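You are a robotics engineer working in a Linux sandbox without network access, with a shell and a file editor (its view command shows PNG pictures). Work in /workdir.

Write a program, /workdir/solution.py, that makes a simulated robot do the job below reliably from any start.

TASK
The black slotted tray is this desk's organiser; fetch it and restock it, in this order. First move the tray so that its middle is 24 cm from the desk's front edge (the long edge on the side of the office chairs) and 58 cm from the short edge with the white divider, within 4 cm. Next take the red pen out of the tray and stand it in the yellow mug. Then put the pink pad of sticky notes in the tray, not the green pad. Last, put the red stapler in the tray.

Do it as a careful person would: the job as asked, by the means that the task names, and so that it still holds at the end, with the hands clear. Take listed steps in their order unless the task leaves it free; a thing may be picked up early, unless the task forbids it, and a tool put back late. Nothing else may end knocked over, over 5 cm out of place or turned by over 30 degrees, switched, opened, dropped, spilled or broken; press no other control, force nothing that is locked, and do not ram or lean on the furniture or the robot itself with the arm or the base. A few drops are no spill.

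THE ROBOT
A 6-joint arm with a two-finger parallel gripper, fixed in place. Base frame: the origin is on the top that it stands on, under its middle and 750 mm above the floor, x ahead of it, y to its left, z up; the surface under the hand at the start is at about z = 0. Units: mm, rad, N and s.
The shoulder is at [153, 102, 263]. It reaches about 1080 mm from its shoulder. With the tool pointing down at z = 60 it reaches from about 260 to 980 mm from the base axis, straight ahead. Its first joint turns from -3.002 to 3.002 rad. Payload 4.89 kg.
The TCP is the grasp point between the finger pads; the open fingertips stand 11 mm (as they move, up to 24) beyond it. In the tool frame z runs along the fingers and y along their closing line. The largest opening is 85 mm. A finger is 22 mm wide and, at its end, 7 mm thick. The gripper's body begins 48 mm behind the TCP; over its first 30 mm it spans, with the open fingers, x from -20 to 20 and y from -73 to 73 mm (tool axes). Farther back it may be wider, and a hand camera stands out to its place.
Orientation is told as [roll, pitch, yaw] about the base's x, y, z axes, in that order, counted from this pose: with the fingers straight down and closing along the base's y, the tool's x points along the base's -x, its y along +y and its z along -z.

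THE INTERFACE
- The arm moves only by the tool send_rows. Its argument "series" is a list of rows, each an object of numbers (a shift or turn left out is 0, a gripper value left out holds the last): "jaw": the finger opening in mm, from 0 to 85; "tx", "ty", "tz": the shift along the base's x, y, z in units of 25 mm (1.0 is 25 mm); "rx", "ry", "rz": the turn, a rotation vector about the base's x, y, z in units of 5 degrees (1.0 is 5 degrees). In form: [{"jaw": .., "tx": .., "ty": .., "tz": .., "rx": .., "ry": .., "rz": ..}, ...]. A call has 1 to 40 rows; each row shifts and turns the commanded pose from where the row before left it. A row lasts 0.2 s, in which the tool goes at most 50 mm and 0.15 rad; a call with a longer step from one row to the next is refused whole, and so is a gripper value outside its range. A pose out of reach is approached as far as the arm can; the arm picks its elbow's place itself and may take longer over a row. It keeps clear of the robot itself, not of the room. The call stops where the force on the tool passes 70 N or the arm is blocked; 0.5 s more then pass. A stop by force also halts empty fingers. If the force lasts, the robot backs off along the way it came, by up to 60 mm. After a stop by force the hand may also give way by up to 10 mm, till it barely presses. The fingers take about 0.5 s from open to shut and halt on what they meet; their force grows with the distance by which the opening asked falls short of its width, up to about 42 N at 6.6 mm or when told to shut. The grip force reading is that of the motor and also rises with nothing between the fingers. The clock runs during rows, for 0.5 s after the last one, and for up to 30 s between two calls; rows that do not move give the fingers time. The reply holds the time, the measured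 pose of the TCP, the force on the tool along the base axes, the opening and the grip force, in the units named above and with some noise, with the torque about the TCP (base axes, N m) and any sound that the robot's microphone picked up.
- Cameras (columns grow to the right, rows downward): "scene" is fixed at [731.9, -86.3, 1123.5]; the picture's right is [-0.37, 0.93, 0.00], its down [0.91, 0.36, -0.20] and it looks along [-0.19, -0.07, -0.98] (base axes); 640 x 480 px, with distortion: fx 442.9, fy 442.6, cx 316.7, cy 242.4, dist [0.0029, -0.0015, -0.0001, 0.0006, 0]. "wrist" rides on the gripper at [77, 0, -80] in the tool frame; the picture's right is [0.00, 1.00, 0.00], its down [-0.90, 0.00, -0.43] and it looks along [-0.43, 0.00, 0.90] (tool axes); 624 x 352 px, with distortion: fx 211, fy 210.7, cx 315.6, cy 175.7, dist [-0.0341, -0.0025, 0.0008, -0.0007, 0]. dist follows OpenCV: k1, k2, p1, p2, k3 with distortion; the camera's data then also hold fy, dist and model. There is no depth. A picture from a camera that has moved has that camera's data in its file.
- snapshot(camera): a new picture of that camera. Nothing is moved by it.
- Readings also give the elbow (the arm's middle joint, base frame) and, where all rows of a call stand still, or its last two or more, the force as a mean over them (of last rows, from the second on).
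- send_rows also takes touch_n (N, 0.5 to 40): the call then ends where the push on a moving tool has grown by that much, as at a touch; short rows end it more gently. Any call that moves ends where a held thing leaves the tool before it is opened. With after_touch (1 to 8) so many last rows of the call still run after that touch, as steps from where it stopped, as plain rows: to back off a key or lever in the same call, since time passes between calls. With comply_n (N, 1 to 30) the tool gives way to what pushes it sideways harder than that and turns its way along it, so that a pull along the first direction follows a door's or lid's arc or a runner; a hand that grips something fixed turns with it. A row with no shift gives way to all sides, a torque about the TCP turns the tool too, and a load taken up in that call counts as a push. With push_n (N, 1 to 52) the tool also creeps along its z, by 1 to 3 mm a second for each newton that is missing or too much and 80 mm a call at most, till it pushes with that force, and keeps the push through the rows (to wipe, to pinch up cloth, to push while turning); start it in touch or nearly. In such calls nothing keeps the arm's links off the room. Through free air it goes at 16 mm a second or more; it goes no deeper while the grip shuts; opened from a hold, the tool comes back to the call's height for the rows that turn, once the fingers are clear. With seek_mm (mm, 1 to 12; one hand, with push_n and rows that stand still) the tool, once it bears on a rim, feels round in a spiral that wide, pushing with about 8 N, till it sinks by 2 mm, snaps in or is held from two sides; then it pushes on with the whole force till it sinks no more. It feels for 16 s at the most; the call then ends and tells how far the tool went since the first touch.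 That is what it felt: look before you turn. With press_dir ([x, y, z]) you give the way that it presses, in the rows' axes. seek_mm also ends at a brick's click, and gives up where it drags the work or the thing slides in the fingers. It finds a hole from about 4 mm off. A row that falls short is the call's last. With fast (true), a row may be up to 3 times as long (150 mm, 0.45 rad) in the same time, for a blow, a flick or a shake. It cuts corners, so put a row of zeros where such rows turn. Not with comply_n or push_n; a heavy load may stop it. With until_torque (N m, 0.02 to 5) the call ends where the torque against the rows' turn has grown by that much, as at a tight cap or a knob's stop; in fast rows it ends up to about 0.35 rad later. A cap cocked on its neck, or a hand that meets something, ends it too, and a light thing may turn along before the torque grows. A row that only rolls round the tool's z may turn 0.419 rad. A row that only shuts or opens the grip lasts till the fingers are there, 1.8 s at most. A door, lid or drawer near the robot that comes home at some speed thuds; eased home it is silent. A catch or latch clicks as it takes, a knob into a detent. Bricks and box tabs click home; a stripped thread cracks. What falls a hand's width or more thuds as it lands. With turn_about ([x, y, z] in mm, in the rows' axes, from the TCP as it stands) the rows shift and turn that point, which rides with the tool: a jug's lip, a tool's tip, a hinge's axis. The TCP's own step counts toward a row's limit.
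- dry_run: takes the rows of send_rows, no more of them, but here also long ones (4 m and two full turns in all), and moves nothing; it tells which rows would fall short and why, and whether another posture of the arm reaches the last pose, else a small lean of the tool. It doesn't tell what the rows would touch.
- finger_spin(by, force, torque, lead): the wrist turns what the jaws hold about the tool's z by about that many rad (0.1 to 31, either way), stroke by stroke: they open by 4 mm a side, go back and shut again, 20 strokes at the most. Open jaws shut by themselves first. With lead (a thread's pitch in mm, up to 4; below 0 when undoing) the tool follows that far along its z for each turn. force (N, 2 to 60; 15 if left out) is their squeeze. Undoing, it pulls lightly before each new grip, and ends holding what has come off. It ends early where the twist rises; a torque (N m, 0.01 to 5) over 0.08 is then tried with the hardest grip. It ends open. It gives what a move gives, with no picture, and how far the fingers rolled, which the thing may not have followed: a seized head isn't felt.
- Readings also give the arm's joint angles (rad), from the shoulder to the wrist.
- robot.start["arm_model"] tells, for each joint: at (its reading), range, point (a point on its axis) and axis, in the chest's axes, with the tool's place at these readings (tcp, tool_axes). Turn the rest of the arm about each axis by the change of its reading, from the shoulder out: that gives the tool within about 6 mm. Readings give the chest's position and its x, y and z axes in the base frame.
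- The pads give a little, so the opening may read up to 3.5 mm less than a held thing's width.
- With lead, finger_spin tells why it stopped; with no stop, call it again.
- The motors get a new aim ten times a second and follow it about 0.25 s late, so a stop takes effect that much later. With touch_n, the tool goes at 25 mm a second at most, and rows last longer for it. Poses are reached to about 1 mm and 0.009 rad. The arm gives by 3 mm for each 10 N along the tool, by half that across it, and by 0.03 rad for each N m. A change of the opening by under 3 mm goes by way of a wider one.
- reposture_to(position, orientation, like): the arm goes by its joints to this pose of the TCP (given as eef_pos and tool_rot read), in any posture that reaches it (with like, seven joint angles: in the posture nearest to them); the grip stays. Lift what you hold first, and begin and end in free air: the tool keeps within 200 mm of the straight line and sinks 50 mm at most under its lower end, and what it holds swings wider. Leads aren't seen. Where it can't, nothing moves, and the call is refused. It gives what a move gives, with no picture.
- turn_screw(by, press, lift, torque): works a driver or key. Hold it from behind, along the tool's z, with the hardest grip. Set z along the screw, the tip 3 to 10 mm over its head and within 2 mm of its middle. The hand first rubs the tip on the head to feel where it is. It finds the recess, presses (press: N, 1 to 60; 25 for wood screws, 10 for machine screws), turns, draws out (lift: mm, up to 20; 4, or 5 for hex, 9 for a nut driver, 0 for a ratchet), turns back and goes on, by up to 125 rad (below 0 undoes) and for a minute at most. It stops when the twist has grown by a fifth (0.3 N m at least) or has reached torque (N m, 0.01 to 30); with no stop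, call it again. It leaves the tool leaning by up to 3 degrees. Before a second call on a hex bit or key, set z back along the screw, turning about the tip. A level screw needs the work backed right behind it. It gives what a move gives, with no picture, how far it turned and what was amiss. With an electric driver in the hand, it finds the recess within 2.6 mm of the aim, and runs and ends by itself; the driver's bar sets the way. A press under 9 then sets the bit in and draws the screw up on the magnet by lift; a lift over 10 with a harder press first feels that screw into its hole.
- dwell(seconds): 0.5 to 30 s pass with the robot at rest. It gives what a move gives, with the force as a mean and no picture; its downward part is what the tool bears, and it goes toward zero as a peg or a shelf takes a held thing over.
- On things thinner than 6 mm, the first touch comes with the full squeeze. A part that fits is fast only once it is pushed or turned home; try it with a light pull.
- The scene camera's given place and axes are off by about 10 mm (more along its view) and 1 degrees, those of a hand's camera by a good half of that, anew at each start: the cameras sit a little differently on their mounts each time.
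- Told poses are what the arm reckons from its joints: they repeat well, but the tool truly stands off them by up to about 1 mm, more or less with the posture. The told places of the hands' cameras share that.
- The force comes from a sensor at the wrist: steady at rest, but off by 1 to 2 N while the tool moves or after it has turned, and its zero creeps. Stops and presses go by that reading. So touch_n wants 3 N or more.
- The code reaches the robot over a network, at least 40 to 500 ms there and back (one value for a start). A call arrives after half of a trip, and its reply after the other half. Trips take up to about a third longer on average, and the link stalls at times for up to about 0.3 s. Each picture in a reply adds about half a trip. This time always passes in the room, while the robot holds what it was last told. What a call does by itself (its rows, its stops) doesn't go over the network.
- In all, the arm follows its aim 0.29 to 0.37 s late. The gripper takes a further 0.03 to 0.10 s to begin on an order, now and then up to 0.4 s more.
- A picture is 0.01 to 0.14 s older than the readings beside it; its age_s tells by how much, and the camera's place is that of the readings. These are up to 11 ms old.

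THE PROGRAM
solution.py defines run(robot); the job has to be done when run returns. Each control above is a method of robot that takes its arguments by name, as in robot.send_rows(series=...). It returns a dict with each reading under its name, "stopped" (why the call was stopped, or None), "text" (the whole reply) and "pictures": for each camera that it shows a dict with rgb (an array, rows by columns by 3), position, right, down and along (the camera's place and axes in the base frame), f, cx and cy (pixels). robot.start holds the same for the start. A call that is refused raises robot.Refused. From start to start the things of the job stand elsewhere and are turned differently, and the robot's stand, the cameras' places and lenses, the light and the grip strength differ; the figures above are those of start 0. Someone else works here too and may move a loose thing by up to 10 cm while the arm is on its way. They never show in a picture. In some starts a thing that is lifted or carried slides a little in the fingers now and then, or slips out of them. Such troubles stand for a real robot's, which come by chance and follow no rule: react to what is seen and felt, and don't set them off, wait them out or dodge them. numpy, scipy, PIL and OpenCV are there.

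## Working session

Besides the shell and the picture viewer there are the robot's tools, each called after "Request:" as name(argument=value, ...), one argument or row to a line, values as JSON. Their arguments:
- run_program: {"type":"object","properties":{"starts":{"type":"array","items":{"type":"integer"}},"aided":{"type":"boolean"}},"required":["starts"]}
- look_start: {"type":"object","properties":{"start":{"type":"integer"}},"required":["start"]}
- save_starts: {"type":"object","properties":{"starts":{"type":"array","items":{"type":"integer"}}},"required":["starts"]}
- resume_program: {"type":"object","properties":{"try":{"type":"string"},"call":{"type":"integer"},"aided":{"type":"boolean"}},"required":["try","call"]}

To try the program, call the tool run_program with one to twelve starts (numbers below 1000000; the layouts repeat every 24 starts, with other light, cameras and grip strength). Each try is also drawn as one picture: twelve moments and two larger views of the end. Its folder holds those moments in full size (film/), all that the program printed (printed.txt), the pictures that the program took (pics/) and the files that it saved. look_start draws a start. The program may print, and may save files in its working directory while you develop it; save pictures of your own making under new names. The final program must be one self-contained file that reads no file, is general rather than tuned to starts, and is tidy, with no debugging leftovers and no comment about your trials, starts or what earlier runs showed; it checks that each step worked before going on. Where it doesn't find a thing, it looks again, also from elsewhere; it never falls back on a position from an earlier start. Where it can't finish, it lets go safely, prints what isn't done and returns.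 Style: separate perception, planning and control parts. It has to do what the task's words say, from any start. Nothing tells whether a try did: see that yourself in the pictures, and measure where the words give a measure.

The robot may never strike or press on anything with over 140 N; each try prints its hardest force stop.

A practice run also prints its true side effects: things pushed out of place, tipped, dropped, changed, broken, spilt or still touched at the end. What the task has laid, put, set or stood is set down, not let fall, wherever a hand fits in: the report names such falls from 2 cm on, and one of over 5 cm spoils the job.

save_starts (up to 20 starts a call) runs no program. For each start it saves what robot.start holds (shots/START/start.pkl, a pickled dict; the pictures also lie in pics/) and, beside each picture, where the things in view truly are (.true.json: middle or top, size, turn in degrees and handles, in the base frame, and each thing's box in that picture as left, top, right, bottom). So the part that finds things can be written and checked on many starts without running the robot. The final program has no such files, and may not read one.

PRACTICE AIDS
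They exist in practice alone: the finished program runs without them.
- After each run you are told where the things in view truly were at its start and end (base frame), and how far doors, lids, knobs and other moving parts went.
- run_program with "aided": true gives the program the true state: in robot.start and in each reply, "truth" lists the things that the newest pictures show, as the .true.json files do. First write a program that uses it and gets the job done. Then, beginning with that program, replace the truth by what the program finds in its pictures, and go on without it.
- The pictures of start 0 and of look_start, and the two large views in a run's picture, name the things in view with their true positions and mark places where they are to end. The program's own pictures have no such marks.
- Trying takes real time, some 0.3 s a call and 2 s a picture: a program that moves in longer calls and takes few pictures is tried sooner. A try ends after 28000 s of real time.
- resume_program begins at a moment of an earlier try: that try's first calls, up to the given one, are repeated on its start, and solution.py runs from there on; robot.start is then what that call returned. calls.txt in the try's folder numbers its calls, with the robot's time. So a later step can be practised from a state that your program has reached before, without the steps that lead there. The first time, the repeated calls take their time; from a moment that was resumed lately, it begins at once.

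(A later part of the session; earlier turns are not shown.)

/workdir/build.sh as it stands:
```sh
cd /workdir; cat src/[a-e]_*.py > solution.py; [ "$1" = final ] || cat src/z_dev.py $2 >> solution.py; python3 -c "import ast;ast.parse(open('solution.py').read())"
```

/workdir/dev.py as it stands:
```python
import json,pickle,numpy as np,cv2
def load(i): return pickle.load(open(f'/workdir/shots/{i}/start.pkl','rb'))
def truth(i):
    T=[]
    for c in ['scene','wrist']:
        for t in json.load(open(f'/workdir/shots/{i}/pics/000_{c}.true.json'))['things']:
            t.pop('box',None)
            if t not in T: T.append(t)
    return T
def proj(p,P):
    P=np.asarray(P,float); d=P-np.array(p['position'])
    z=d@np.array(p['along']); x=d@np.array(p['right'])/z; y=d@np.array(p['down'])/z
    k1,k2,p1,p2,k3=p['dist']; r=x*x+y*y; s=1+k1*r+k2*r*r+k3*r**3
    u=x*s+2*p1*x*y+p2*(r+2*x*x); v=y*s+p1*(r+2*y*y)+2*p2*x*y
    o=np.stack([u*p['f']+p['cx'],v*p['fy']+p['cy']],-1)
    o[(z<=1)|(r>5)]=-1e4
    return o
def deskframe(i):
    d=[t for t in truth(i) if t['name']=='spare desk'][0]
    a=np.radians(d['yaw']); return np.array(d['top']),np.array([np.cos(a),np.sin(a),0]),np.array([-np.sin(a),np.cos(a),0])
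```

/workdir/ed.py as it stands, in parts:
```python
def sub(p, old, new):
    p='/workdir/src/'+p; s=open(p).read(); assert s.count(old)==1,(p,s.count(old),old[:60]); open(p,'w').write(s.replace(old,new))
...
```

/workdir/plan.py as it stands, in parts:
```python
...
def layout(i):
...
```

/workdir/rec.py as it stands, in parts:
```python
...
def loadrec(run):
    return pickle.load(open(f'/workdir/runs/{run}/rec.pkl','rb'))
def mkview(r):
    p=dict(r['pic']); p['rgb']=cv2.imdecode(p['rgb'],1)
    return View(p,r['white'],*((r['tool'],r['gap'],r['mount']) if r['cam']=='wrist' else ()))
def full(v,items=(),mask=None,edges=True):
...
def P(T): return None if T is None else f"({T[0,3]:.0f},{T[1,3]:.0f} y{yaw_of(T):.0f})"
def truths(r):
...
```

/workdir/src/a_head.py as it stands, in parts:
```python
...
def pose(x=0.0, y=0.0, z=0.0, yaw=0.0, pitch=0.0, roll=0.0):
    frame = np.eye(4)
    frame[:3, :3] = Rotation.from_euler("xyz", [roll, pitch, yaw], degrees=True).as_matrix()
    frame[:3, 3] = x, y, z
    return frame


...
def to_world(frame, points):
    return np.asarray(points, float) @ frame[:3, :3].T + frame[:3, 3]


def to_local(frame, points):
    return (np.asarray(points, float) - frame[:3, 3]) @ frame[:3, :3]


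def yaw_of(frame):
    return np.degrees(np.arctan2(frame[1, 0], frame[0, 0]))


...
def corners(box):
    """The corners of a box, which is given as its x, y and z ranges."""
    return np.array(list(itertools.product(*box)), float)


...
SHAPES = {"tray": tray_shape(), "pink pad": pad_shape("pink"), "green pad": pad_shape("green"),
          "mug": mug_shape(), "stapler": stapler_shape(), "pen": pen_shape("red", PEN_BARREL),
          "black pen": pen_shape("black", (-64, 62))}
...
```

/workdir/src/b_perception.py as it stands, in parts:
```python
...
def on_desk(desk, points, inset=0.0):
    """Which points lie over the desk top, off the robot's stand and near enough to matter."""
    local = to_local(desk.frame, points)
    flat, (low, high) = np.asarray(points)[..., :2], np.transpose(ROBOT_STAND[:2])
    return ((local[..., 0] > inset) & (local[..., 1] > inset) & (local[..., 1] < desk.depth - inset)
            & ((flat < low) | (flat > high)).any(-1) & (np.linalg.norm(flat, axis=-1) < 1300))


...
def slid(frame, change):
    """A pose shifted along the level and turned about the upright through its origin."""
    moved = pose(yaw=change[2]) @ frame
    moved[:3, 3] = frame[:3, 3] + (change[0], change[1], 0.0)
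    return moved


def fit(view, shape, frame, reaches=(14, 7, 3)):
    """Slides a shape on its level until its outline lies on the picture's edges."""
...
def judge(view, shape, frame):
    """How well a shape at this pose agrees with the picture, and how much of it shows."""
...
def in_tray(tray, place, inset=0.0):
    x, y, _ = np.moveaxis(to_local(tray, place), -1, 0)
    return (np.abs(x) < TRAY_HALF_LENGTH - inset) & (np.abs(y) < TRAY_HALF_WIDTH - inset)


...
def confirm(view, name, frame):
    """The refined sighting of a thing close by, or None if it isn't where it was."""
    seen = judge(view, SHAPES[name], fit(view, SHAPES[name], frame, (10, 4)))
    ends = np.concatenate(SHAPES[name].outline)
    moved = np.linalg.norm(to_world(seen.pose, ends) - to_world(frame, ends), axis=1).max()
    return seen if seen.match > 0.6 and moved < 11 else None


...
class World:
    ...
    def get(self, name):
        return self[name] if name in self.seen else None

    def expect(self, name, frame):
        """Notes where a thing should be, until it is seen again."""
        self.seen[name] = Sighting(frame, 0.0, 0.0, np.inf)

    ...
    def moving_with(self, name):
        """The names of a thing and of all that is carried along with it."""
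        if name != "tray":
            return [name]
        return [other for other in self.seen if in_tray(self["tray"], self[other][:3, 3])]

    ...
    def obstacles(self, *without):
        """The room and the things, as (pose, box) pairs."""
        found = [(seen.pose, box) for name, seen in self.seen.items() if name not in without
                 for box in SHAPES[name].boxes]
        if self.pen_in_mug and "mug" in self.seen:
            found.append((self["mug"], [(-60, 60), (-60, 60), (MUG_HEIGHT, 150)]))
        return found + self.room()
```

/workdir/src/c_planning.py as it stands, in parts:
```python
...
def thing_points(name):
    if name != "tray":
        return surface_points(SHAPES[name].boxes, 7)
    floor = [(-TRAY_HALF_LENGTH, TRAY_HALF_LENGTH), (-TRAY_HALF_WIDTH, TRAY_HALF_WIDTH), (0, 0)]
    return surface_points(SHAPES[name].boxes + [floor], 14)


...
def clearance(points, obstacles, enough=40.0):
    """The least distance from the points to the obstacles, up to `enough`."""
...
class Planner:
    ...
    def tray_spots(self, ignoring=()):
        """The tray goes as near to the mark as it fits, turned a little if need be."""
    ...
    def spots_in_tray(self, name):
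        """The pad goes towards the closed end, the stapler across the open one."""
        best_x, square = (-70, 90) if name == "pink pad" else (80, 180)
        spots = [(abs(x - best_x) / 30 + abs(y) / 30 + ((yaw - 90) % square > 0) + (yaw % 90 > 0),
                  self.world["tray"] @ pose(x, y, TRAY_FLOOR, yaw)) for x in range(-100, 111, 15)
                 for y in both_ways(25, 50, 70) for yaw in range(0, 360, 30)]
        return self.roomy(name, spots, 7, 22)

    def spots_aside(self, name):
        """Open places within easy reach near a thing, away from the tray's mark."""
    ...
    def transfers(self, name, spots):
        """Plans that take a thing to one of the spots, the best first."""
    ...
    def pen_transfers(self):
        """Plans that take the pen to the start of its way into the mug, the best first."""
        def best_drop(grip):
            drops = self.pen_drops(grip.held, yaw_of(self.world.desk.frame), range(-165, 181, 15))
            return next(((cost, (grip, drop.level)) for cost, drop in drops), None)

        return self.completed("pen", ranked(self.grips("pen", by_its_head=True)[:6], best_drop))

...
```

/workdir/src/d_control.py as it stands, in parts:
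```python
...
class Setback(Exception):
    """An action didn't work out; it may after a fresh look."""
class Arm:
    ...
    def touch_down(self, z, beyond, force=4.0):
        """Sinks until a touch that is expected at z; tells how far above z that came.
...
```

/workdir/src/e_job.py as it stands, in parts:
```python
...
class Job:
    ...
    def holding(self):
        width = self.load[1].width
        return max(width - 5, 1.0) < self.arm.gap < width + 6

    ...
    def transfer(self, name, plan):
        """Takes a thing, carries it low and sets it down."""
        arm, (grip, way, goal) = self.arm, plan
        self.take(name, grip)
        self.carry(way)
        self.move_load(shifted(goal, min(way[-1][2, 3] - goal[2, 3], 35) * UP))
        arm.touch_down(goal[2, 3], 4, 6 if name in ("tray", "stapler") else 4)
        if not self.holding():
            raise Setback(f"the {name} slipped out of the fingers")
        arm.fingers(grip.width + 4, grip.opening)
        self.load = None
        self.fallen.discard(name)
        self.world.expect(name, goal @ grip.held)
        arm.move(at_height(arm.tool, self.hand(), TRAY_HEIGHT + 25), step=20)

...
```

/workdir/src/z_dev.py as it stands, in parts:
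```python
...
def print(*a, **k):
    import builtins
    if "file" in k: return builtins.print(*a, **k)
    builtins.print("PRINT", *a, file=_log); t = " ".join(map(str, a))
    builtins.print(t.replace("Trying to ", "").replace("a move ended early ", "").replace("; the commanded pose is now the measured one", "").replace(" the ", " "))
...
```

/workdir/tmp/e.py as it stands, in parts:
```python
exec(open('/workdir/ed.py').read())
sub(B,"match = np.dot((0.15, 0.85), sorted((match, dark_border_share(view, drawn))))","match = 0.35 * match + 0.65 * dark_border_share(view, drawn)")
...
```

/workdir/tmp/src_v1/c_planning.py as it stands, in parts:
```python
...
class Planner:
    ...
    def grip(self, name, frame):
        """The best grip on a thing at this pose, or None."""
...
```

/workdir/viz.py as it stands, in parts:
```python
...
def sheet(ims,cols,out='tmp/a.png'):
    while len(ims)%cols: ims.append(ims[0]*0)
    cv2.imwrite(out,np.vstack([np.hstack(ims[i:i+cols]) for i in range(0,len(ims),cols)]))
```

```bash
cd /workdir && ls runs | grep 019; ./ev 019; ./lg 019_start23 "approach stapler" 90 200 | grep -v "^send n=[0-9]* t=.*gap=8[45]" | head -80
```

```text
019_start10
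019_start12
019_start19
019_start20
019_start21
019_start22
019_start23
019_start25
019_start28
019_start35
019_start10 sunk:tray33/34 sunk:tray6/7 sunk:tray6/9 sunk:tray6/8 sunk:tray5/9 sunk:tray5/7 sunk:pen11/23 sunk:stap23/33
019_start12 sunk:tray6/8 sunk:stap28/31 sunk:stap33/33 sunk:stap30/33
019_start19 sunk:tray-4/17
019_start20
019_start21
019_start22 sunk:tray7/8 sunk:tray7/11 sunk:stap26/34
019_start23 sunk:stap28/32
019_start25 sunk:tray21/17 sunk:tray8/9 sunk:stap30/33
019_start28 MOVE:stickynotes85@182.6
019_start35 sunk:pen-1/11 sunk:pen21/35 sunk:pen-1/6
approach stapler (658.6,-699.5,0 y158.1) -> ((657,-699,26.4 [0,-6,-22]),62,11,(429,-272,59.4 [0,-6,-139]),(427.1,-273.3,4 y40.9)) mark (374,-213.5,0 y-44.7) [14.3s]
send n=1 t=288.8 (656,-699,104.3 [0,-6,-22]) gap=62.3 g=0 F=[-1,-0.2,0] 
send n=26 {touch_n: 5} t=294.8 (656,-699,26.2 [0,-6,-22]) gap=62.3 g=0 F=[0.1,-0.4,0.1] 
snap 54 w take:stapler<transfer:stapler<stock:stapler 
confirm stapler m=0.95 d=3
send n=3 t=297 (656,-699,26.4 [0,-6,-22]) gap=37.4 g=43 F=[-0.5,-0.6,0.3] [0.02,0.06,-0.01] 
snap 55 w carry:stapler<transfer:stapler<stock:stapler 
send n=2 t=298.4 (657,-698,58.6 [0,-6,-22]) gap=37.4 g=43 F=[0.2,0.1,-2.7] [0,0.05,0] 
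snap 56 w carry:stapler<transfer:stapler<stock:stapler 
sunk stapler -0 true 1 
send n=20 t=303.5 (608,-515,61.1 [-1,-5,-114]) gap=36 g=43 F=[2.8,-1.2,0.2] [0.22,0.43,-0.05] T:SLID stapler [-12,1,35] [601,-530,17,-112,1] 
snap 57 w carry:stapler<transfer:stapler<stock:stapler 
sunk stapler 28 true 32 
PRINT Trying to put the stapler in the tray: the stapler has slid in the fingers.
send n=12 {touch_n: 4} t=305.1 (608,-514,61.1 [-1,-4,-114]) gap=36 g=42 F=[0.4,0.1,-0.3] [0.12,-0.13,-0.01] row 3: the force on the tool chang 
send n=12 {touch_n: 4} t=306.2 (608,-514,61.4 [-1,-4,-114]) gap=36 g=43 F=[0,0.3,-0.4] [0.1,-0.09,0.01] row 2: the force on the tool chang 
send n=2 t=307.5 (608,-514,60.4 [-1,-4,-114]) gap=61.9 g=0 F=[0.2,0.2,-0.3] 
send n=8 t=309.9 (608,-514,184.8 [-1,-4,-114]) gap=61.9 g=0 F=[0.3,0.7,-0.4] 
snap 58 w look_at:stapler<locate:stapler 
locate stapler (600.8,-527.6,0 y67.4) [ 0.97 1. 296.29] 
snap 59 w approach:stapler<g:approach 
approach stapler (601.3,-527.7,0 y67.2) -> ((613,-500,25.4 [0,0,-113]),62,10,(450,-254,58.4 [0,0,-139]),(427.1,-273.3,4 y40.9)) mark (374,-213.5,0 y-44.7) [16.4s]
send n=1 t=338 (613,-500,103.7 [0,0,-112]) gap=61.9 g=0 F=[0.3,0.1,0] 
send n=27 {touch_n: 5} t=344.2 (613,-500,25.3 [0,0,-112]) gap=61.9 g=0 F=[-0.5,0,-0.2] 
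snap 60 w take:stapler<transfer:stapler<stock:stapler 
confirm stapler m=0.96 d=5.2
PRINT Trying to put the stapler in the tray: the stapler is not between the fingers.
send n=10 t=347.3 (613,-500,183.7 [0,0,-112]) gap=61.9 g=0 F=[-0.3,-0.2,-0.3] 
snap 61 w look_at:stapler<locate:stapler 
locate stapler (601.1,-527.7,0 y67.5) [ 0.97 1. 294.96] 
snap 62 w approach:stapler<g:approach 
approach stapler (601.5,-527.8,0 y67.2) -> ((613,-500,25.4 [0,0,-113]),62,10,(450,-254,58.4 [0,0,-139]),(427.1,-273.3,4 y40.9)) mark (374,-213.5,0 y-44.7) [16.4s]
send n=1 t=375 (613,-500,103.8 [0,0,-113]) gap=61.9 g=0 F=[-0.3,0.1,0.4] 
send n=27 {touch_n: 5} t=381.2 (613,-500,25.2 [0,0,-113]) gap=61.9 g=0 F=[0,0.2,-0.2] 
snap 63 w take:stapler<transfer:stapler<stock:stapler 
confirm stapler m=0.95 d=5
PRINT Trying to put the stapler in the tray: the stapler is not between the fingers.
send n=10 t=384.4 (613,-500,184.1 [0,0,-113]) gap=61.9 g=0 F=[-0.2,0.1,-0.4] 
snap 64 w look_at:stapler<locate:stapler 
locate stapler (601,-527.8,0 y67.6) [ 0.97 1. 295.35] 
snap 65 w approach:stapler<g:approach 
approach stapler (601.4,-527.9,0 y67.2) -> ((613,-500,25.4 [0,0,-113]),62,10,(450,-254,58.4 [0,0,-139]),(427.1,-273.3,4 y40.9)) mark (374,-213.5,0 y-44.7) [17.3s]
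send n=1 t=413.1 (613,-499,103.8 [0,0,-113]) gap=61.9 g=0 F=[-0.1,0.2,-0.1] 
send n=27 {touch_n: 5} t=419.2 (613,-500,25.1 [0,0,-113]) gap=61.9 g=0 F=[0.2,0.2,0.2] 
snap 66 w take:stapler<transfer:stapler<stock:stapler 
confirm stapler m=0.95 d=0.7
send n=3 t=421.4 (613,-500,25.3 [0,0,-113]) gap=37.4 g=43 F=[0.4,-1.2,-0.1] [0.07,-0.02,-0.03] 
snap 67 w carry:stapler<transfer:stapler<stock:stapler 
send n=2 t=422.9 (613,-500,58.6 [0,0,-113]) gap=37.4 g=43 F=[0.5,-0.3,-2.6] [0.11,0.04,-0.02] 
snap 68 w carry:stapler<transfer:stapler<stock:stapler 
sunk stapler -0 true 1 
send n=1 t=424.1 (609,-491,57.8 [0,0,-114]) gap=37.4 g=43 F=[0.3,-0.4,-2.2] [0.16,0,-0.01] 
snap 69 w carry:stapler<transfer:stapler<stock:stapler 
sunk stapler 0 true 0 
send n=2 t=425.6 (599,-469,59 [0,0,-120]) gap=37.4 g=43 F=[0.5,-0.5,-2.7] [0.15,0.01,-0.01] 
snap 70 w carry:stapler<transfer:stapler<stock:stapler 
sunk stapler 0 true 1 
send n=3 t=427.3 (584,-438,57.8 [0,0,-126]) gap=37.4 g=43 F=[0.6,-0.3,-2.2] [0.13,0.02,-0.01] 
snap 71 w carry:stapler<transfer:stapler<stock:stapler 
sunk stapler 1 true 0 
send n=2 t=428.8 (571,-409,58.7 [0,0,-132]) gap=37.4 g=43 F=[0.6,0.1,-2.4] [0.08,0.03,0] 
snap 72 w carry:stapler<transfer:stapler<stock:stapler 
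sunk stapler 1 true 1 
send n=3 t=430.4 (556,-376,58.6 [0,0,-139]) gap=37.4 g=43 F=[0.8,-0.2,-2] [0.1,0.05,0] 
snap 73 w carry:stapler<transfer:stapler<stock:stapler 
sunk stapler -0 true 1 
send n=2 t=431.9 (536,-352,57.7 [0,0,-139]) gap=37.4 g=43 F=[0.9,0,-2] [0.07,0.07,0] 
snap 74 w carry:stapler<transfer:stapler<stock:stapler 
sunk stapler -1 true 1 
send n=2 t=433.4 (514,-328,58.8 [0,0,-139]) gap=37.4 g=43 F=[0.9,0,-2.5] [0.09,0.05,0.01] 
snap 75 w carry:stapler<transfer:stapler<stock:stapler 
sunk stapler -1 true 1 
send n=3 t=435 (491,-303,58.2 [0,0,-139]) gap=37.4 g=43 F=[0.9,-0.1,-2.5] [0.09,0.05,-0.01] 
snap 76 w carry:stapler<transfer:stapler<stock:stapler 
sunk stapler -2 true 1 
send n=4 t=437.1 (450,-254,58.2 [0,0,-139]) gap=37.4 g=43 F=[1.2,0,-2.6] [0.08,0.11,-0.01] 
snap 77 w carry:stapler<transfer:stapler<stock:stapler 
sunk stapler -2 true 1 
send n=11 {touch_n: 6} t=440.4 (450,-253,30.2 [0,0,-139]) gap=37.4 g=43 F=[-0.7,-0.1,-1.8] [0.05,-0.12,0.01] row 11: the force on the tool chan 
send n=3 t=442.2 (450,-253,30.2 [0,0,-139]) gap=61.6 g=0 F=[-0.1,0.1,0.2] 
```

```bash
cd /workdir && cat viz.py | head -40; cat > tmp/t1.py <<'E'
exec(open('/workdir/rec.py').read())
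R=loadrec('019_start23')
ims=[]
for i in (60,63,66):
    r=R[i]; v=mkview(r); f=r['seen']['stapler']
    g=fit(v,SHAPES['stapler'],f,(10,4)); print(P(f),P(g),np.round(to_local(f,g[:3,3]),1),yaw_of(g)-yaw_of(f), judge(v,SHAPES['stapler'],f)[1:],judge(v,SHAPES['stapler'],g)[1:], P(truths(r).get('stapler')))
    ims.append(full(v,[('stapler',g)]))
cv2.imwrite('tmp/a.png',np.vstack(ims[:2]))
E
python3 tmp/t1.py
```

```text
def crop(v,name,frame,size=330,edges=True,show=None,extra=None):
    sh=SHAPES[name]; q=v.project(to_world(frame,np.concatenate([corners(b) for b in sh.boxes])))
    c=(q.max(0)+q.min(0))/2; r=(q.max(0)-q.min(0)).max()*.56; s=size/(2*r)
    M=np.array([[s,0,size/2-s*c[0]],[0,s,size/2-s*c[1]]])
    src=np.clip(v.rgb[...,::-1]*.65,0,1)**.8 if show is None else np.clip(np.dstack([show]*3),0,1)
    im=cv2.warpAffine((src*255).astype(np.uint8),M,(size,size),flags=cv2.INTER_CUBIC)
    f=lambda p:((p*s+M[:,2])*8).astype(np.int32)
    for part in sh.outline: cv2.polylines(im,[cv2.convexHull(f(v.project(to_world(frame,part))))],True,(255,255,0),1,cv2.LINE_AA,3)
    if edges:
        for p in f(find_edges(v,sh,frame,3).pixels): cv2.circle(im,tuple(map(int,p)),8,(255,0,255),-1,8,3)
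    if extra is not None:
        for p in f(v.project(to_world(frame,extra))): cv2.circle(im,tuple(map(int,p)),8,(0,255,0),-1,8,3)
    return im
def sheet(ims,cols,out='tmp/a.png'):
    while len(ims)%cols: ims.append(ims[0]*0)
    cv2.imwrite(out,np.vstack([np.hstack(ims[i:i+cols]) for i in range(0,len(ims),cols)]))
(601,-528 y67) (606,-529 y72) [ 1.1 -5.   0. ] 4.691741802108552 (np.float64(0.9511878488900428), np.float64(0.4217971372060727), np.float64(154.3928635082375)) (np.float64(0.9555185232662479), np.float64(0.4246422430607661), np.float64(153.65007371259742)) (602,-529 y67)
(601,-528 y67) (606,-529 y72) [ 1.2 -4.9  0. ] 5.314094201824361 (np.float64(0.9548133595284872), np.float64(0.4211014673163085), np.float64(154.3945428009711)) (np.float64(0.9545103092783506), np.float64(0.4224048297524746), np.float64(153.62959092583034)) (602,-529 y67)
(601,-528 y67) (602,-527 y67) [ 0.7 -0.   0. ] -0.35328434224892646 (np.float64(0.9542658464830168), np.float64(0.4158651321586886), np.float64(154.5447457585295)) (np.float64(0.9543952412425645), np.float64(0.4209960128137452), np.float64(154.05500101950327)) (602,-529 y67)
```

View /workdir/tmp/a.png

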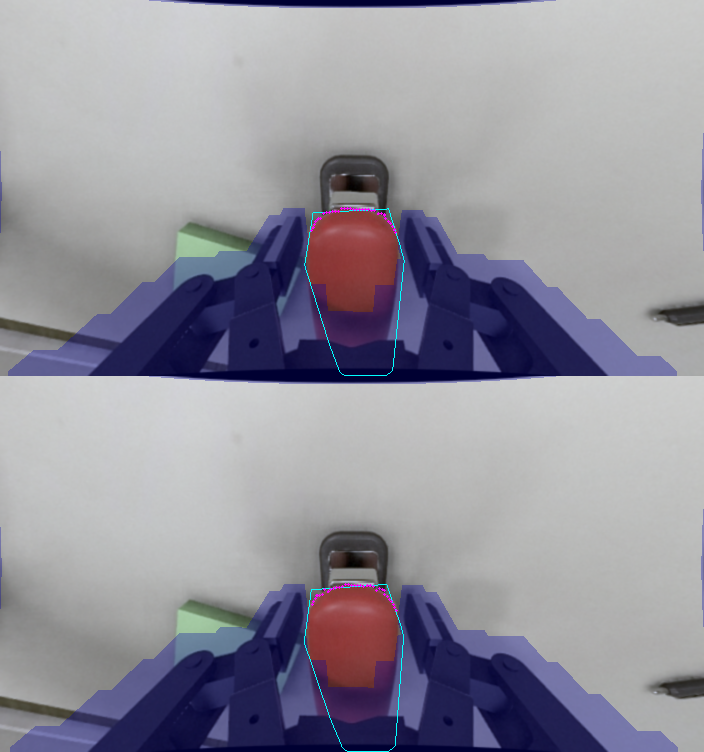

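```bash
cd /workdir && ./lg 019_start19 "approach tray" 32 220; echo; ./lg 019_start35 "approach pen" 40 200
```

```text
approach tray (616,-222.2,0 y-45) -> ((528,-311,51.8 [3,0,-45]),34,2,(281,-356,68.8 [3,0,-33]),(349.2,-250.9,0 y-33)) mark (339.2,-250.9,0 y-45.2) [5.1s]
send n=6 t=86.9 (527,-310,109.6 [3,0,-45]) gap=34 g=0 F=[-0.1,2.3,1.3] 
send n=20 {touch_n: 5} t=91.7 (527,-311,51.7 [3,0,-45]) gap=34 g=0 F=[-0.4,0.2,0] 
snap 15 w take:tray<transfer:tray<move_tray:pink pad 
confirm tray m=0.94 d=1.5
send n=3 t=93.9 (527,-311,51.8 [3,0,-45]) gap=2.9 g=24 F=[0,-0.4,-0.8] [-0.03,-0.14,-0.02] T:pen[612,-225,8,-45,54] 
snap 16 w carry:tray<transfer:tray<move_tray:pink pad 
send n=2 t=95.6 (528,-310,68.7 [2,0,-45]) gap=3.2 g=24 F=[0.3,-0.4,-3.9] [-0.25,0.28,0.01] T:pen[613,-225,23,-45,53] 
snap 17 w carry:tray<transfer:tray<move_tray:pink pad 
sunk tray 1 true 1 
send n=16 t=100.1 (281,-355,69.6 [3,0,-34]) gap=2.9 g=24 F=[0.3,-0.6,-0.6] [-0.18,-0.24,0.04] T:SLID letter tray [-2,-1,18] [352,-251,33,57,0] pen[363,-237,9,-34,179] 
snap 18 w carry:tray<transfer:tray<move_tray:pink pad 
sunk tray -4 true 17 
send n=8 {touch_n: 6} t=101.7 (281,-356,69.5 [3,0,-33]) gap=2.9 g=24 F=[0,0.2,0.4] [-0.22,-0.09,0.01] row 3: the force on the tool chang 
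send n=8 {touch_n: 6} t=103 (281,-356,69.5 [3,0,-33]) gap=2.9 g=24 F=[0.2,-0.2,-0.1] [-0.3,-0.18,0.03] row 3: the force on the tool chang 
send n=3 t=104.7 (280,-355,69.4 [3,0,-33]) gap=34 g=0 F=[0,0.2,-0.2] 
send n=4 t=106.4 (281,-355,114.6 [3,0,-33]) gap=34 g=0 F=[-0.6,0.3,-0.8] 
send n=21 t=112 (319,-297,343.9 [0,14,-123]) gap=85 g=0 F=[-0.1,3.4,0.8] 
snap 19 w look_at:tray<locate:tray 
locate tray (351.5,-252.8,0 y-33.6) [ 0.98 1. 436.42] 
send n=30 t=120.3 (481,99,220.7 [0,-17,13]) gap=85 g=0 F=[-0.3,-3.4,-0.8] 
snap 20 w look_at:mug<locate:mug 
send n=16 t=125.4 (525,52,220.7 [0,-18,73]) gap=85 g=0 F=[-0.6,-5,-2.2] 
snap 21 w look_at:mug<locate:mug 
locate mug (541.5,112.7,0 y-26.4) [ 0.69 1. 313.61] 
send n=26 t=132.6 (374,-269,199.6 [0,7,-40]) gap=85 g=0 F=[-0.2,0.7,0.4] 
snap 22 w look_at:pen<locate:pen 
locate pen (362.1,-239.2,4 y-33.6) [ 0.86 1. 282.93] 
pen_drops held (-44,0,24.9 [0,0,0]) mug (541.5,112.7,0 y-26.4) 
pen_drops held (-44,0,20.2 [0,-8,0]) mug (541.5,112.7,0 y-26.4) 
pen_drops held (-44,0,24.9 [0,0,0]) mug (541.5,112.7,0 y-26.4) 
pen_drops held (-44,0,24.9 [0,0,0]) mug (541.5,112.7,0 y-26.4) 

approach pen (362.2,-179.2,4 y-21.3) -> ((321,-163,28.9 [0,0,-21]),30,12,(555,103,57.9 [0,0,-45]),(585.6,71.6,30 y-45.1)) mark (340.4,-180.3,0 y-45.1) [10.7s]
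send n=1 t=210.3 (321,-164,108.2 [0,0,-21]) gap=30.1 g=0 F=[0.4,-0.3,0.1] 
send n=29 {touch_n: 4} t=216.7 (321,-164,27.6 [0,0,-21]) gap=30.1 g=1 F=[0.2,0,0.7] row 29: the force on the tool chan 
send n=1 t=217.6 (321,-163,28.4 [0,0,-21]) gap=30.1 g=0 F=[0,0,-0.1] 
snap 42 w take:pen<stand_pen<see_to 
confirm pen m=0.86 d=0.7
send n=3 t=219.5 (321,-164,28.3 [0,0,-21]) gap=12.1 g=41 F=[-0.1,-0.3,-0.1] [0.02,-0.01,-0.01] 
snap 43 w carry:pen<stand_pen<see_to 
send n=2 t=220.7 (321,-162,58.6 [0,0,-21]) gap=12.1 g=41 F=[0,0.2,-0.6] [-0.02,-0.01,-0.02] 
snap 44 w carry:pen<stand_pen<see_to 
sunk pen -0 true 0 
send n=6 t=223.3 (404,-183,57.6 [0,0,-21]) gap=0 g=33 F=[-0.6,-0.1,-0.4] [0,-0.07,-0.02] row 6: the held thing left the too T:SLID pen [43,-9,28] [400,-191,10,-22,72] 
PRINT Trying to stand the red pen in the mug: a move ended early (stopped in row 6: the held thing left the tool; the commanded pose is now the measured one).
send n=2 t=224.6 (404,-183,57.6 [0,0,-21]) gap=30.1 g=0 F=[-0.5,-0.1,-0.3] 
send n=8 t=226.9 (404,-183,188.8 [0,0,-21]) gap=30.1 g=0 F=[-0.1,0.2,-0.5] 
send n=14 t=230.6 (404,171,221.5 [0,-17,26]) gap=30.1 g=0 F=[-0.6,0.4,-0.3] 
send n=1 t=231.5 (404,171,221.4 [0,-17,26]) gap=84.9 g=0 F=[-0.7,0.4,-0.6] 
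snap 45 w look_at:mug<locate:mug 
send n=16 t=235.9 (457,136,221.2 [0,-17,86]) gap=84.9 g=0 F=[-1.2,1.2,0.3] 
snap 46 w look_at:mug<locate:mug 
locate mug (459.5,198.4,0 y-5) [ 0.72 1. 307.06] 
send n=26 t=242.3 (472,-212,199.3 [0,6,-27]) gap=84.9 g=0 F=[0,0.6,-0.1] 
snap 47 w look_at:pen<locate:pen 
locate pen (401.9,-191.8,4 y-22.4) [ 0.65 1. 273.68] 
pen_drops held (-44,0,24.9 [0,0,0]) mug (459.5,198.4,0 y-5) 
pen_drops held (-44,0,20.2 [0,-8,0]) mug (459.5,198.4,0 y-5) 
pen_drops held (-44,0,24.9 [0,0,0]) mug (459.5,198.4,0 y-5) 
pen_drops held (-44,0,24.9 [0,0,0]) mug (459.5,198.4,0 y-5) 
send n=5 t=249.8 (361,-175,133.4 [0,0,-23]) gap=84.9 g=0 F=[0,0.1,0.1] 
snap 48 w approach:pen<g:approach 
pen_drops held (-44,0,24.9 [0,0,0]) mug (459.5,198.4,0 y-5) 
pen_drops held (-44,0,20.2 [0,-8,0]) mug (459.5,198.4,0 y-5) 
pen_drops held (-44,0,24.9 [0,0,0]) mug (459.5,198.4,0 y-5) 
pen_drops held (-44,0,24.9 [0,0,0]) mug (459.5,198.4,0 y-5) 
approach pen (402.8,-191.8,4 y-22.3) -> ((362,-175,28.9 [0,0,-22]),30,13,(555,103,57.9 [0,0,-45]),(585.9,71.7,30 y-45.1)) mark (340.4,-180.3,0 y-45.1) [10.7s]
send n=1 t=256.4 (362,-175,109 [0,0,-22]) gap=30.4 g=0 F=[-0.4,0.2,0.3] 
send n=29 {touch_n: 4} t=262.9 (362,-175,27.5 [0,0,-22]) gap=30.4 g=0 F=[0.3,0,-0.1] row 29: the force on the tool chan T:pen[378,-240,8,-25,36] 
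send n=1 t=263.8 (362,-175,28.6 [0,0,-22]) gap=30.4 g=0 F=[0,-0.1,0] 
snap 49 w take:pen<stand_pen<see_to 
confirm pen m=0.00 d=0
```

```bash
cd /workdir && ./lg 019_start25 "approach pink" 60 200 | grep -v "^snap"; cat plan.py; cat pl_all.py
```

```text
approach pink pad (568.7,-657.6,0 y85.4) -> ((569,-658,15.4 [0,0,-95]),85,13,(284,-216,100.4 [0,0,-29]),(284.2,-216.1,4 y150.6)) mark (339.3,-249.3,0 y-45.1) [25.0s]
send n=1 t=308.2 (569,-657,95.8 [0,0,-95]) gap=85 g=0 F=[1.1,0.6,0.8] 
send n=30 {touch_n: 4} t=314.9 (569,-658,11 [0,0,-95]) gap=85 g=1 F=[-0.3,0.5,0.6] row 30: the force on the tool chan 
send n=1 t=315.9 (569,-658,15.1 [0,0,-95]) gap=85 g=0 F=[-0.1,-0.3,-0.5] 
confirm pink pad m=0.96 d=0.2
send n=3 t=317.7 (569,-657,15.2 [0,0,-95]) gap=76 g=44 F=[0.3,-0.1,0.7] [0.02,-0.03,0.01] 
send n=6 t=319.7 (568,-658,100.1 [0,0,-95]) gap=76 g=44 F=[-0.2,-0.4,-0.3] [0.05,-0.04,-0.01] 
sunk pink pad 0 true -1 
send n=2 t=320.9 (552,-631,100.5 [0,0,-90]) gap=76 g=44 F=[-0.1,0,-0.3] [0.01,-0.04,0] 
sunk pink pad 0 true 0 
send n=2 t=322.2 (539,-612,100.5 [0,0,-88]) gap=76 g=44 F=[-0.2,-0.1,-0.2] [0.02,-0.03,0] 
sunk pink pad 0 true 0 
send n=2 t=323.4 (524,-589,100.4 [0,0,-84]) gap=76 g=44 F=[0.4,-0.3,-0.4] [0.05,0.04,0] 
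sunk pink pad -0 true 0 
send n=2 t=324.6 (507,-562,100.4 [0,0,-81]) gap=76 g=44 F=[0.2,0.1,-0.9] [-0.02,0.02,0.02] 
sunk pink pad -0 true 0 
send n=3 t=326 (489,-533,100.4 [0,0,-76]) gap=76 g=44 F=[0.1,-0.4,-0.2] [0.04,-0.01,0] 
sunk pink pad 1 true 2 
send n=3 t=327.4 (469,-502,100.5 [0,0,-72]) gap=76 g=44 F=[0,0.3,-0.5] [-0.04,-0.04,0.01] 
sunk pink pad 1 true 2 
send n=3 t=328.9 (448,-470,100.5 [0,0,-67]) gap=76 g=43 F=[-0.2,0.4,-0.4] [-0.08,-0.05,0.01] 
sunk pink pad 2 true 2 
send n=3 t=330.3 (426,-437,100.2 [0,0,-62]) gap=76 g=44 F=[0.1,0.3,0] [-0.07,-0.02,-0.01] 
sunk pink pad 2 true 2 
send n=3 t=331.7 (405,-403,100.5 [0,0,-57]) gap=76 g=44 F=[0.1,0.3,-0.1] [-0.04,-0.03,0.01] 
sunk pink pad 2 true 2 
send n=3 t=333.1 (385,-372,100.6 [0,0,-52]) gap=62.4 g=0 F=[0.2,0.2,0.2] T:SLID sticky notes [-24,20,81] [416,-379,9,-32,0] 
PRINT Trying to put the pink pad in the tray: the pink pad slipped out of the fingers.
send n=2 t=334.4 (385,-372,100.5 [0,0,-52]) gap=85 g=0 F=[-0.6,0.5,-0.2] 
send n=5 t=336.1 (384,-372,176.9 [0,0,-52]) gap=85 g=0 F=[-0.1,0.4,-0.2] 
send n=2 t=337.4 (404,-394,199.1 [0,6,-49]) gap=85 g=0 F=[-0.3,0.3,-0.4] 
locate pink pad (416.6,-378.9,4 y148.6) [ 0.97 1. 298.44] 
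approach pink pad (416.6,-378.9,4 y148.6) -> None mark (339.3,-249.3,0 y-45.1) 
PRINT The pink pad slipped into the tray,where the hand cant set it down anew.
send n=2 t=339.7 (438,-401,198.6 [0,7,-47]) gap=85 g=0 F=[-0.5,0.3,-0.2] 
locate pink pad (416,-378.7,4 y148.4) [ 0.98 1. 293.24] 
send n=9 t=342.7 (648,-532,199.4 [0,7,-42]) gap=85 g=0 F=[-0.5,0.5,-0.1] 
locate stapler (625.3,-513,0 y152.7) [ 0.96 1. 297.71] 
send n=5 t=348.8 (625,-513,131 [0,0,-27]) gap=85 g=0 F=[-0.2,0.5,0.1] 
approach stapler (625.4,-513.4,0 y152.8) -> ((625,-513,25.4 [0,0,-27]),62,8,(376,-268,58.4 [0,0,-119]),(375.7,-267.7,4 y60.6)) mark (339.3,-249.3,0 y-45.1) [8.4s]
send n=1 t=355 (626,-513,103.5 [0,0,-27]) gap=62.4 g=0 F=[0,1,0.3] 
send n=27 {touch_n: 5} t=361.1 (626,-513,25 [0,0,-27]) gap=62.4 g=0 F=[-0.5,0.1,-0.2] 
confirm stapler m=0.94 d=4
exec(open('/workdir/rec.py').read())
import dev,time
def layout(i):
    T=truths(dict(truth=dev.truth(i)))
    for j in (i+24,):
        if j<40: T={**truths(dict(truth=dev.truth(j))),**T}
    D=T.pop('desk')
    if 'green pad' not in T: T['green pad']=shifted(T['tray'],(-219,-319,0))
    if 'black pen' not in T: T['black pen']=pose(*(D[:2,3]+(325,-427)),0,-10)
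    if 'pen' not in T: T['pen']=shifted(T['tray'],(0,0,4))
    w=World(Desk(D@pose(-733,-330),877.,690.))
    for n,f in T.items(): w.expect(n,f)
    k=Kinematics(dev.load(i)); return w,Planner(k,w)
def TP(T): return None if T is None else f"({T[0,3]:.0f},{T[1,3]:.0f},{T[2,3]:.0f} {Rotation.from_matrix((T@TOOL_DOWN)[:3,:3]).as_euler('xyz',degrees=True).round().astype(int).tolist()})".replace(', ',',')
exec(open('/workdir/plan.py').read())
def hs(p,name): return (len(p.way),int(round(lowest(p.way[0],to_world(p.grip.held,thing_points(name))))),int(length_of(p.way)))
def sim(w,p):
    o=[]; t0=time.time()
    pl=next(p.transfers('tray',p.tray_spots()),None)
    if pl is None: return ['NO tray plan']
    s=pl.goal@pl.grip.held; side='near' if to_local(w.desk.frame,pl.grip.tool[:3,3])[1]<to_local(w.desk.frame,w['tray'][:3,3])[1] else 'FAR'
    o.append(f"tray {side} d{apart(s,p.tray_mark()):.0f} t{yaw_of(s)-yaw_of(w['tray']):.0f} {hs(pl,'tray')} {time.time()-t0:.0f}s")
    w.expect('pen',s@np.linalg.inv(w['tray'])@w['pen']); w.expect('tray',s); t0=time.time()
    pl=next(p.pen_transfers(),None)
    o.append('NO pen' if pl is None else f"pen {TP(pl.grip.tool).split()[1]} h{yaw_of(pl.goal@TOOL_DOWN):.0f} {hs(pl,'pen')} {time.time()-t0:.0f}s")
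    del w.seen['pen']; w.pen_in_mug=True
    for n in ('pink pad','stapler'):
        t0=time.time(); pl=next(p.transfers(n,p.spots_in_tray(n)),None)
        if pl is None: o.append('NO '+n); continue
        o.append(f"{n[:4]} {TP(pl.grip.tool).split()[1]} {hs(pl,n)} {time.time()-t0:.0f}s"); w.expect(n,pl.goal@pl.grip.held)
    return o
if __name__=='__main__':
  for i in map(int,sys.argv[1:]) if sys.argv[1:] else range(24):
    print(i,' | '.join(sim(*layout(i))).replace(', ',',').replace(' 0s',''),flush=True)
```

```bash
cd /workdir && cat > tmp/map.py <<'E'
exec(open('/workdir/plan.py').read())
def drawmap(w,plans=(),S=.42):
    im=np.full((int(1000*S),int(1300*S),3),255,np.uint8)
    f=lambda p:((to_local(w.desk.frame,p)[...,:2]*(1,-1)+(60,900))*S).astype(np.int32)
    cv2.line(im,tuple(f(to_world(w.desk.frame,(0,0,0)))),tuple(f(to_world(w.desk.frame,(1400,0,0)))),(0,0,0))
    for fr,b in w.obstacles(): cv2.polylines(im,[cv2.convexHull(f(to_world(fr,corners(b))))],True,(0,0,0),1)
    for name,pl,col in plans:
        for t in pl.way:
            for b in SHAPES[name].boxes: cv2.polylines(im,[cv2.convexHull(f(to_world(t@pl.grip.held,corners(b))))],True,col,1)
    return im
if __name__=='__main__':
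  ims=[]
  for i in map(int,sys.argv[1:]):
    w,p=layout(i); pl=next(p.transfers('tray',p.tray_spots()),None); s=pl.goal@pl.grip.held; w.expect('tray',s); del w.seen['pen']; w.pen_in_mug=True
    pl=next(p.transfers('pink pad',p.spots_in_tray('pink pad')),None)
    ims.append(drawmap(w,[('pink pad',pl,(200,0,255))]))
  sheet(ims,3)
E
python3 tmp/map.py 1 3 19
```

```text
(no output)
```

View /workdir/tmp/a.png

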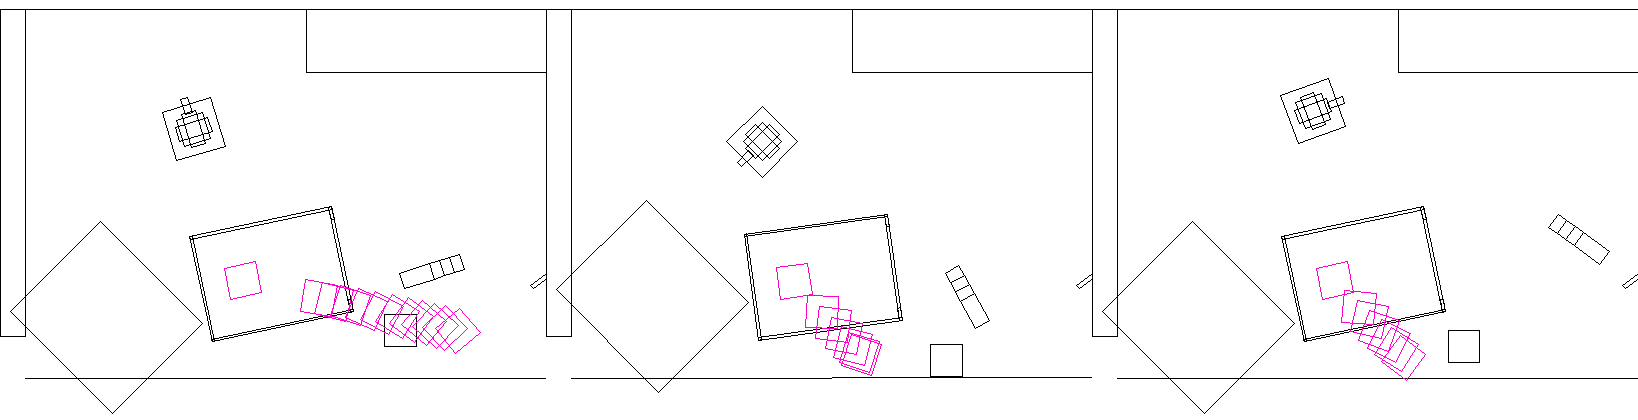

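```bash
cd /workdir && cat ed.py; cp -r src tmp/src_v2; cat > tmp/e1.py <<'EOF'
exec(open('/workdir/ed.py').read())
sub(B,'''    return seen if seen.match > 0.6 and moved < 11 else None
''','''    if moved < 11:
        return seen if seen.match > 0.6 else None
    unmoved = judge(view, SHAPES[name], frame)
    return unmoved if unmoved.match > max(0.88, seen.match - 0.02) else None
''')
sub(E,'''        arm.touch_down(goal[2, 3], 4, 6 if name in ("tray", "stapler") else 4)
        if not self.holding():
            raise Setback(f"the {name} slipped out of the fingers")
''','''        early = arm.touch_down(goal[2, 3], 4, 6 if name in ("tray", "stapler") else 4)
        if not self.holding():
            raise Setback(f"the {name} slipped out of the fingers")
        if early > grip.sag + 4:
            raise Setback(f"the {name} touched down {early:.0f} mm early")
''')
EOF
python3 tmp/e1.py && sh build.sh && grep -h "touch_n': 6" -A1 runs/01[89]*/log.txt | grep -c "touch_n': 6"; for d in runs/01[89]*; do python3 - $d <<'EOF'
import sys,re
L=open(sys.argv[1]+'/log.txt').read().split('\n'); o=[]
for i,l in enumerate(L):
    m=re.match(r"approach (\D+) \(.*-> \('\(-?\d+,-?\d+,([\d.]+).*, '\([-\d.]+,[-\d.]+,([-\d.]+) y",l)
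    if m: name=m[1]; z0=float(m[2])+float(m[3])-float(re.search(r'\([-\d.]+,[-\d.]+,([-\d.]+) y',l)[1])
    m=re.match(r"send n=\d+ \{'touch_n.*t=[\d.]+ \(-?\d+,-?\d+,([\d.]+) .* g=(\d+)",l)
    if m and int(m[2])>10 and name!='pen' and 'touch_n' not in L[i+1] and 'PRINT' not in L[i-1]+L[i-2]: o.append(f"{name[:4]}{float(m[1])-z0:.0f}")
print(*o,end=' | ')
EOF
done
```

```text
def sub(p, old, new):
    p='/workdir/src/'+p; s=open(p).read(); assert s.count(old)==1,(p,s.count(old),old[:60]); open(p,'w').write(s.replace(old,new))
def span(p, a, b, new):
    p='/workdir/src/'+p; s=open(p).read(); assert s.count(a)==1,(p,s.count(a),a); i=s.index(a); j=s.index(b,i+1) if b else len(s); open(p,'w').write(s[:i]+new+s[j:])
A,B,C,D,E,Z='a_head.py b_perception.py c_planning.py d_control.py e_job.py z_dev.py'.split()
48
tray0 pink2 stap26 stap1 | tray-0 pink4 stap0 | tray-0 pink-0 stap0 | tray-0 pink-0 stap1 | tray-0 pink0 stap0 | tray-0 pink-0 stap0 | tray4 pink4 stap0 | tray-0 pink0 stap0 | tray-0 pink-0 stap1 | tray1 pink0 stap0 | tray5 pink-0 stap1 | tray6 pink0 stap0 | tray18 pink-0 stap0 | tray-1 pink1 stap0 | tray0 pink-0 stap1 | tray7 pink0 stap1 | tray-1 pink-0 stap1 | tray-0 stap3 | tray-0 pink-0 stap-0 | tray0 pink-0 stap0 | 
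```

```bash
cd /workdir && for r in 01; do ./ev $r 2>/dev/null | grep MOVE | sed -e 's/ sunk:[^ ]*//g' | cut -c1-150; done; cat > tmp/rnd.py <<'E'
exec(open('/workdir/pl_all.py').read().split("if __name__")[0])
def move(w,name,rng):
    for _ in range(200):
        r=rng.uniform(45,100); a=rng.uniform(0,2*np.pi); f=slid(w[name],(r*np.cos(a),r*np.sin(a),rng.uniform(-20,20)))
        pts=to_world(f,thing_points(name))
        if clearance(pts,w.obstacles(*w.moving_with(name)))>8 and on_desk(w.desk,pts,5).all() and (name!='pen' or in_tray(w['tray'],pts).all()):
            if name=='tray': w.expect('pen',f@np.linalg.inv(w['tray'])@w['pen'])
            w.expect(name,f); return True
def quick(p,w,name):
    p.carry=lambda n,g,goal:[goal]
    if name=='pen': pl=next(p.pen_transfers(),None)
    elif name=='tray': return 'ok' if next(p.transfers(name,p.tray_spots()),None) else 'NO'
    else: pl=next(p.transfers(name,p.spots_in_tray(name)),None)
    if pl: return 'ok'
    return 'aside' if next(p.transfers(name,p.spots_aside(name)),None) else 'NO'
for i in map(int,sys.argv[1:]):
    w,p=layout(i); rng=np.random.default_rng(i); o=[]
    def trials(name,n):
        keep=dict(w.seen); res=[]
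        for k in range(n):
            w.seen=dict(keep)
            if move(w,name,rng):
                q=quick(p,w,name)
                if q!='ok': res.append(f"{q}{P(np.linalg.inv(w['tray'])@w[name]) if name in('pen','pink pad') else P(w[name])}r{np.hypot(*w[name][:2,3]):.0f}")
        w.seen=keep
        if res: o.append(name+':'+' '.join(res))
    trials('tray',3)
    pl=next(p.transfers('tray',p.tray_spots()),None); s=pl.goal@pl.grip.held
    w.expect('pen',s@np.linalg.inv(w['tray'])@w['pen']); w.expect('tray',s)
    trials('pen',5); del w.seen['pen']; w.pen_in_mug=True
    trials('pink pad',5); w.expect('pink pad',s@pose(-70,0,4))
    trials('stapler',5)
    print(i,*o,flush=True)
E
(export OMP_NUM_THREADS=1; timeout 560 python3 tmp/rnd.py $(seq 0 2 23) > tmp/r1.txt 2>&1 & timeout 560 python3 tmp/rnd.py $(seq 1 2 23) > tmp/r2.txt 2>&1; wait); cat tmp/r1.txt tmp/r2.txt
```

```text
0
2
4
6 pen:aside(-13,87 y-12)r441 aside(-50,-77 y5)r291
8 pen:aside(-6,-78 y16)r435
10 stapler:NO(903,-554 y54)r1060
12 pen:aside(2,-89 y11)r444
14
16
18 pen:aside(17,94 y-5)r448 aside(22,89 y-13)r453
20
22 pen:aside(-89,-7 y-16)r342
1
3
5
7
9
11
13
15
17
19
21 pen:aside(-78,6 y-12)r326
23
```

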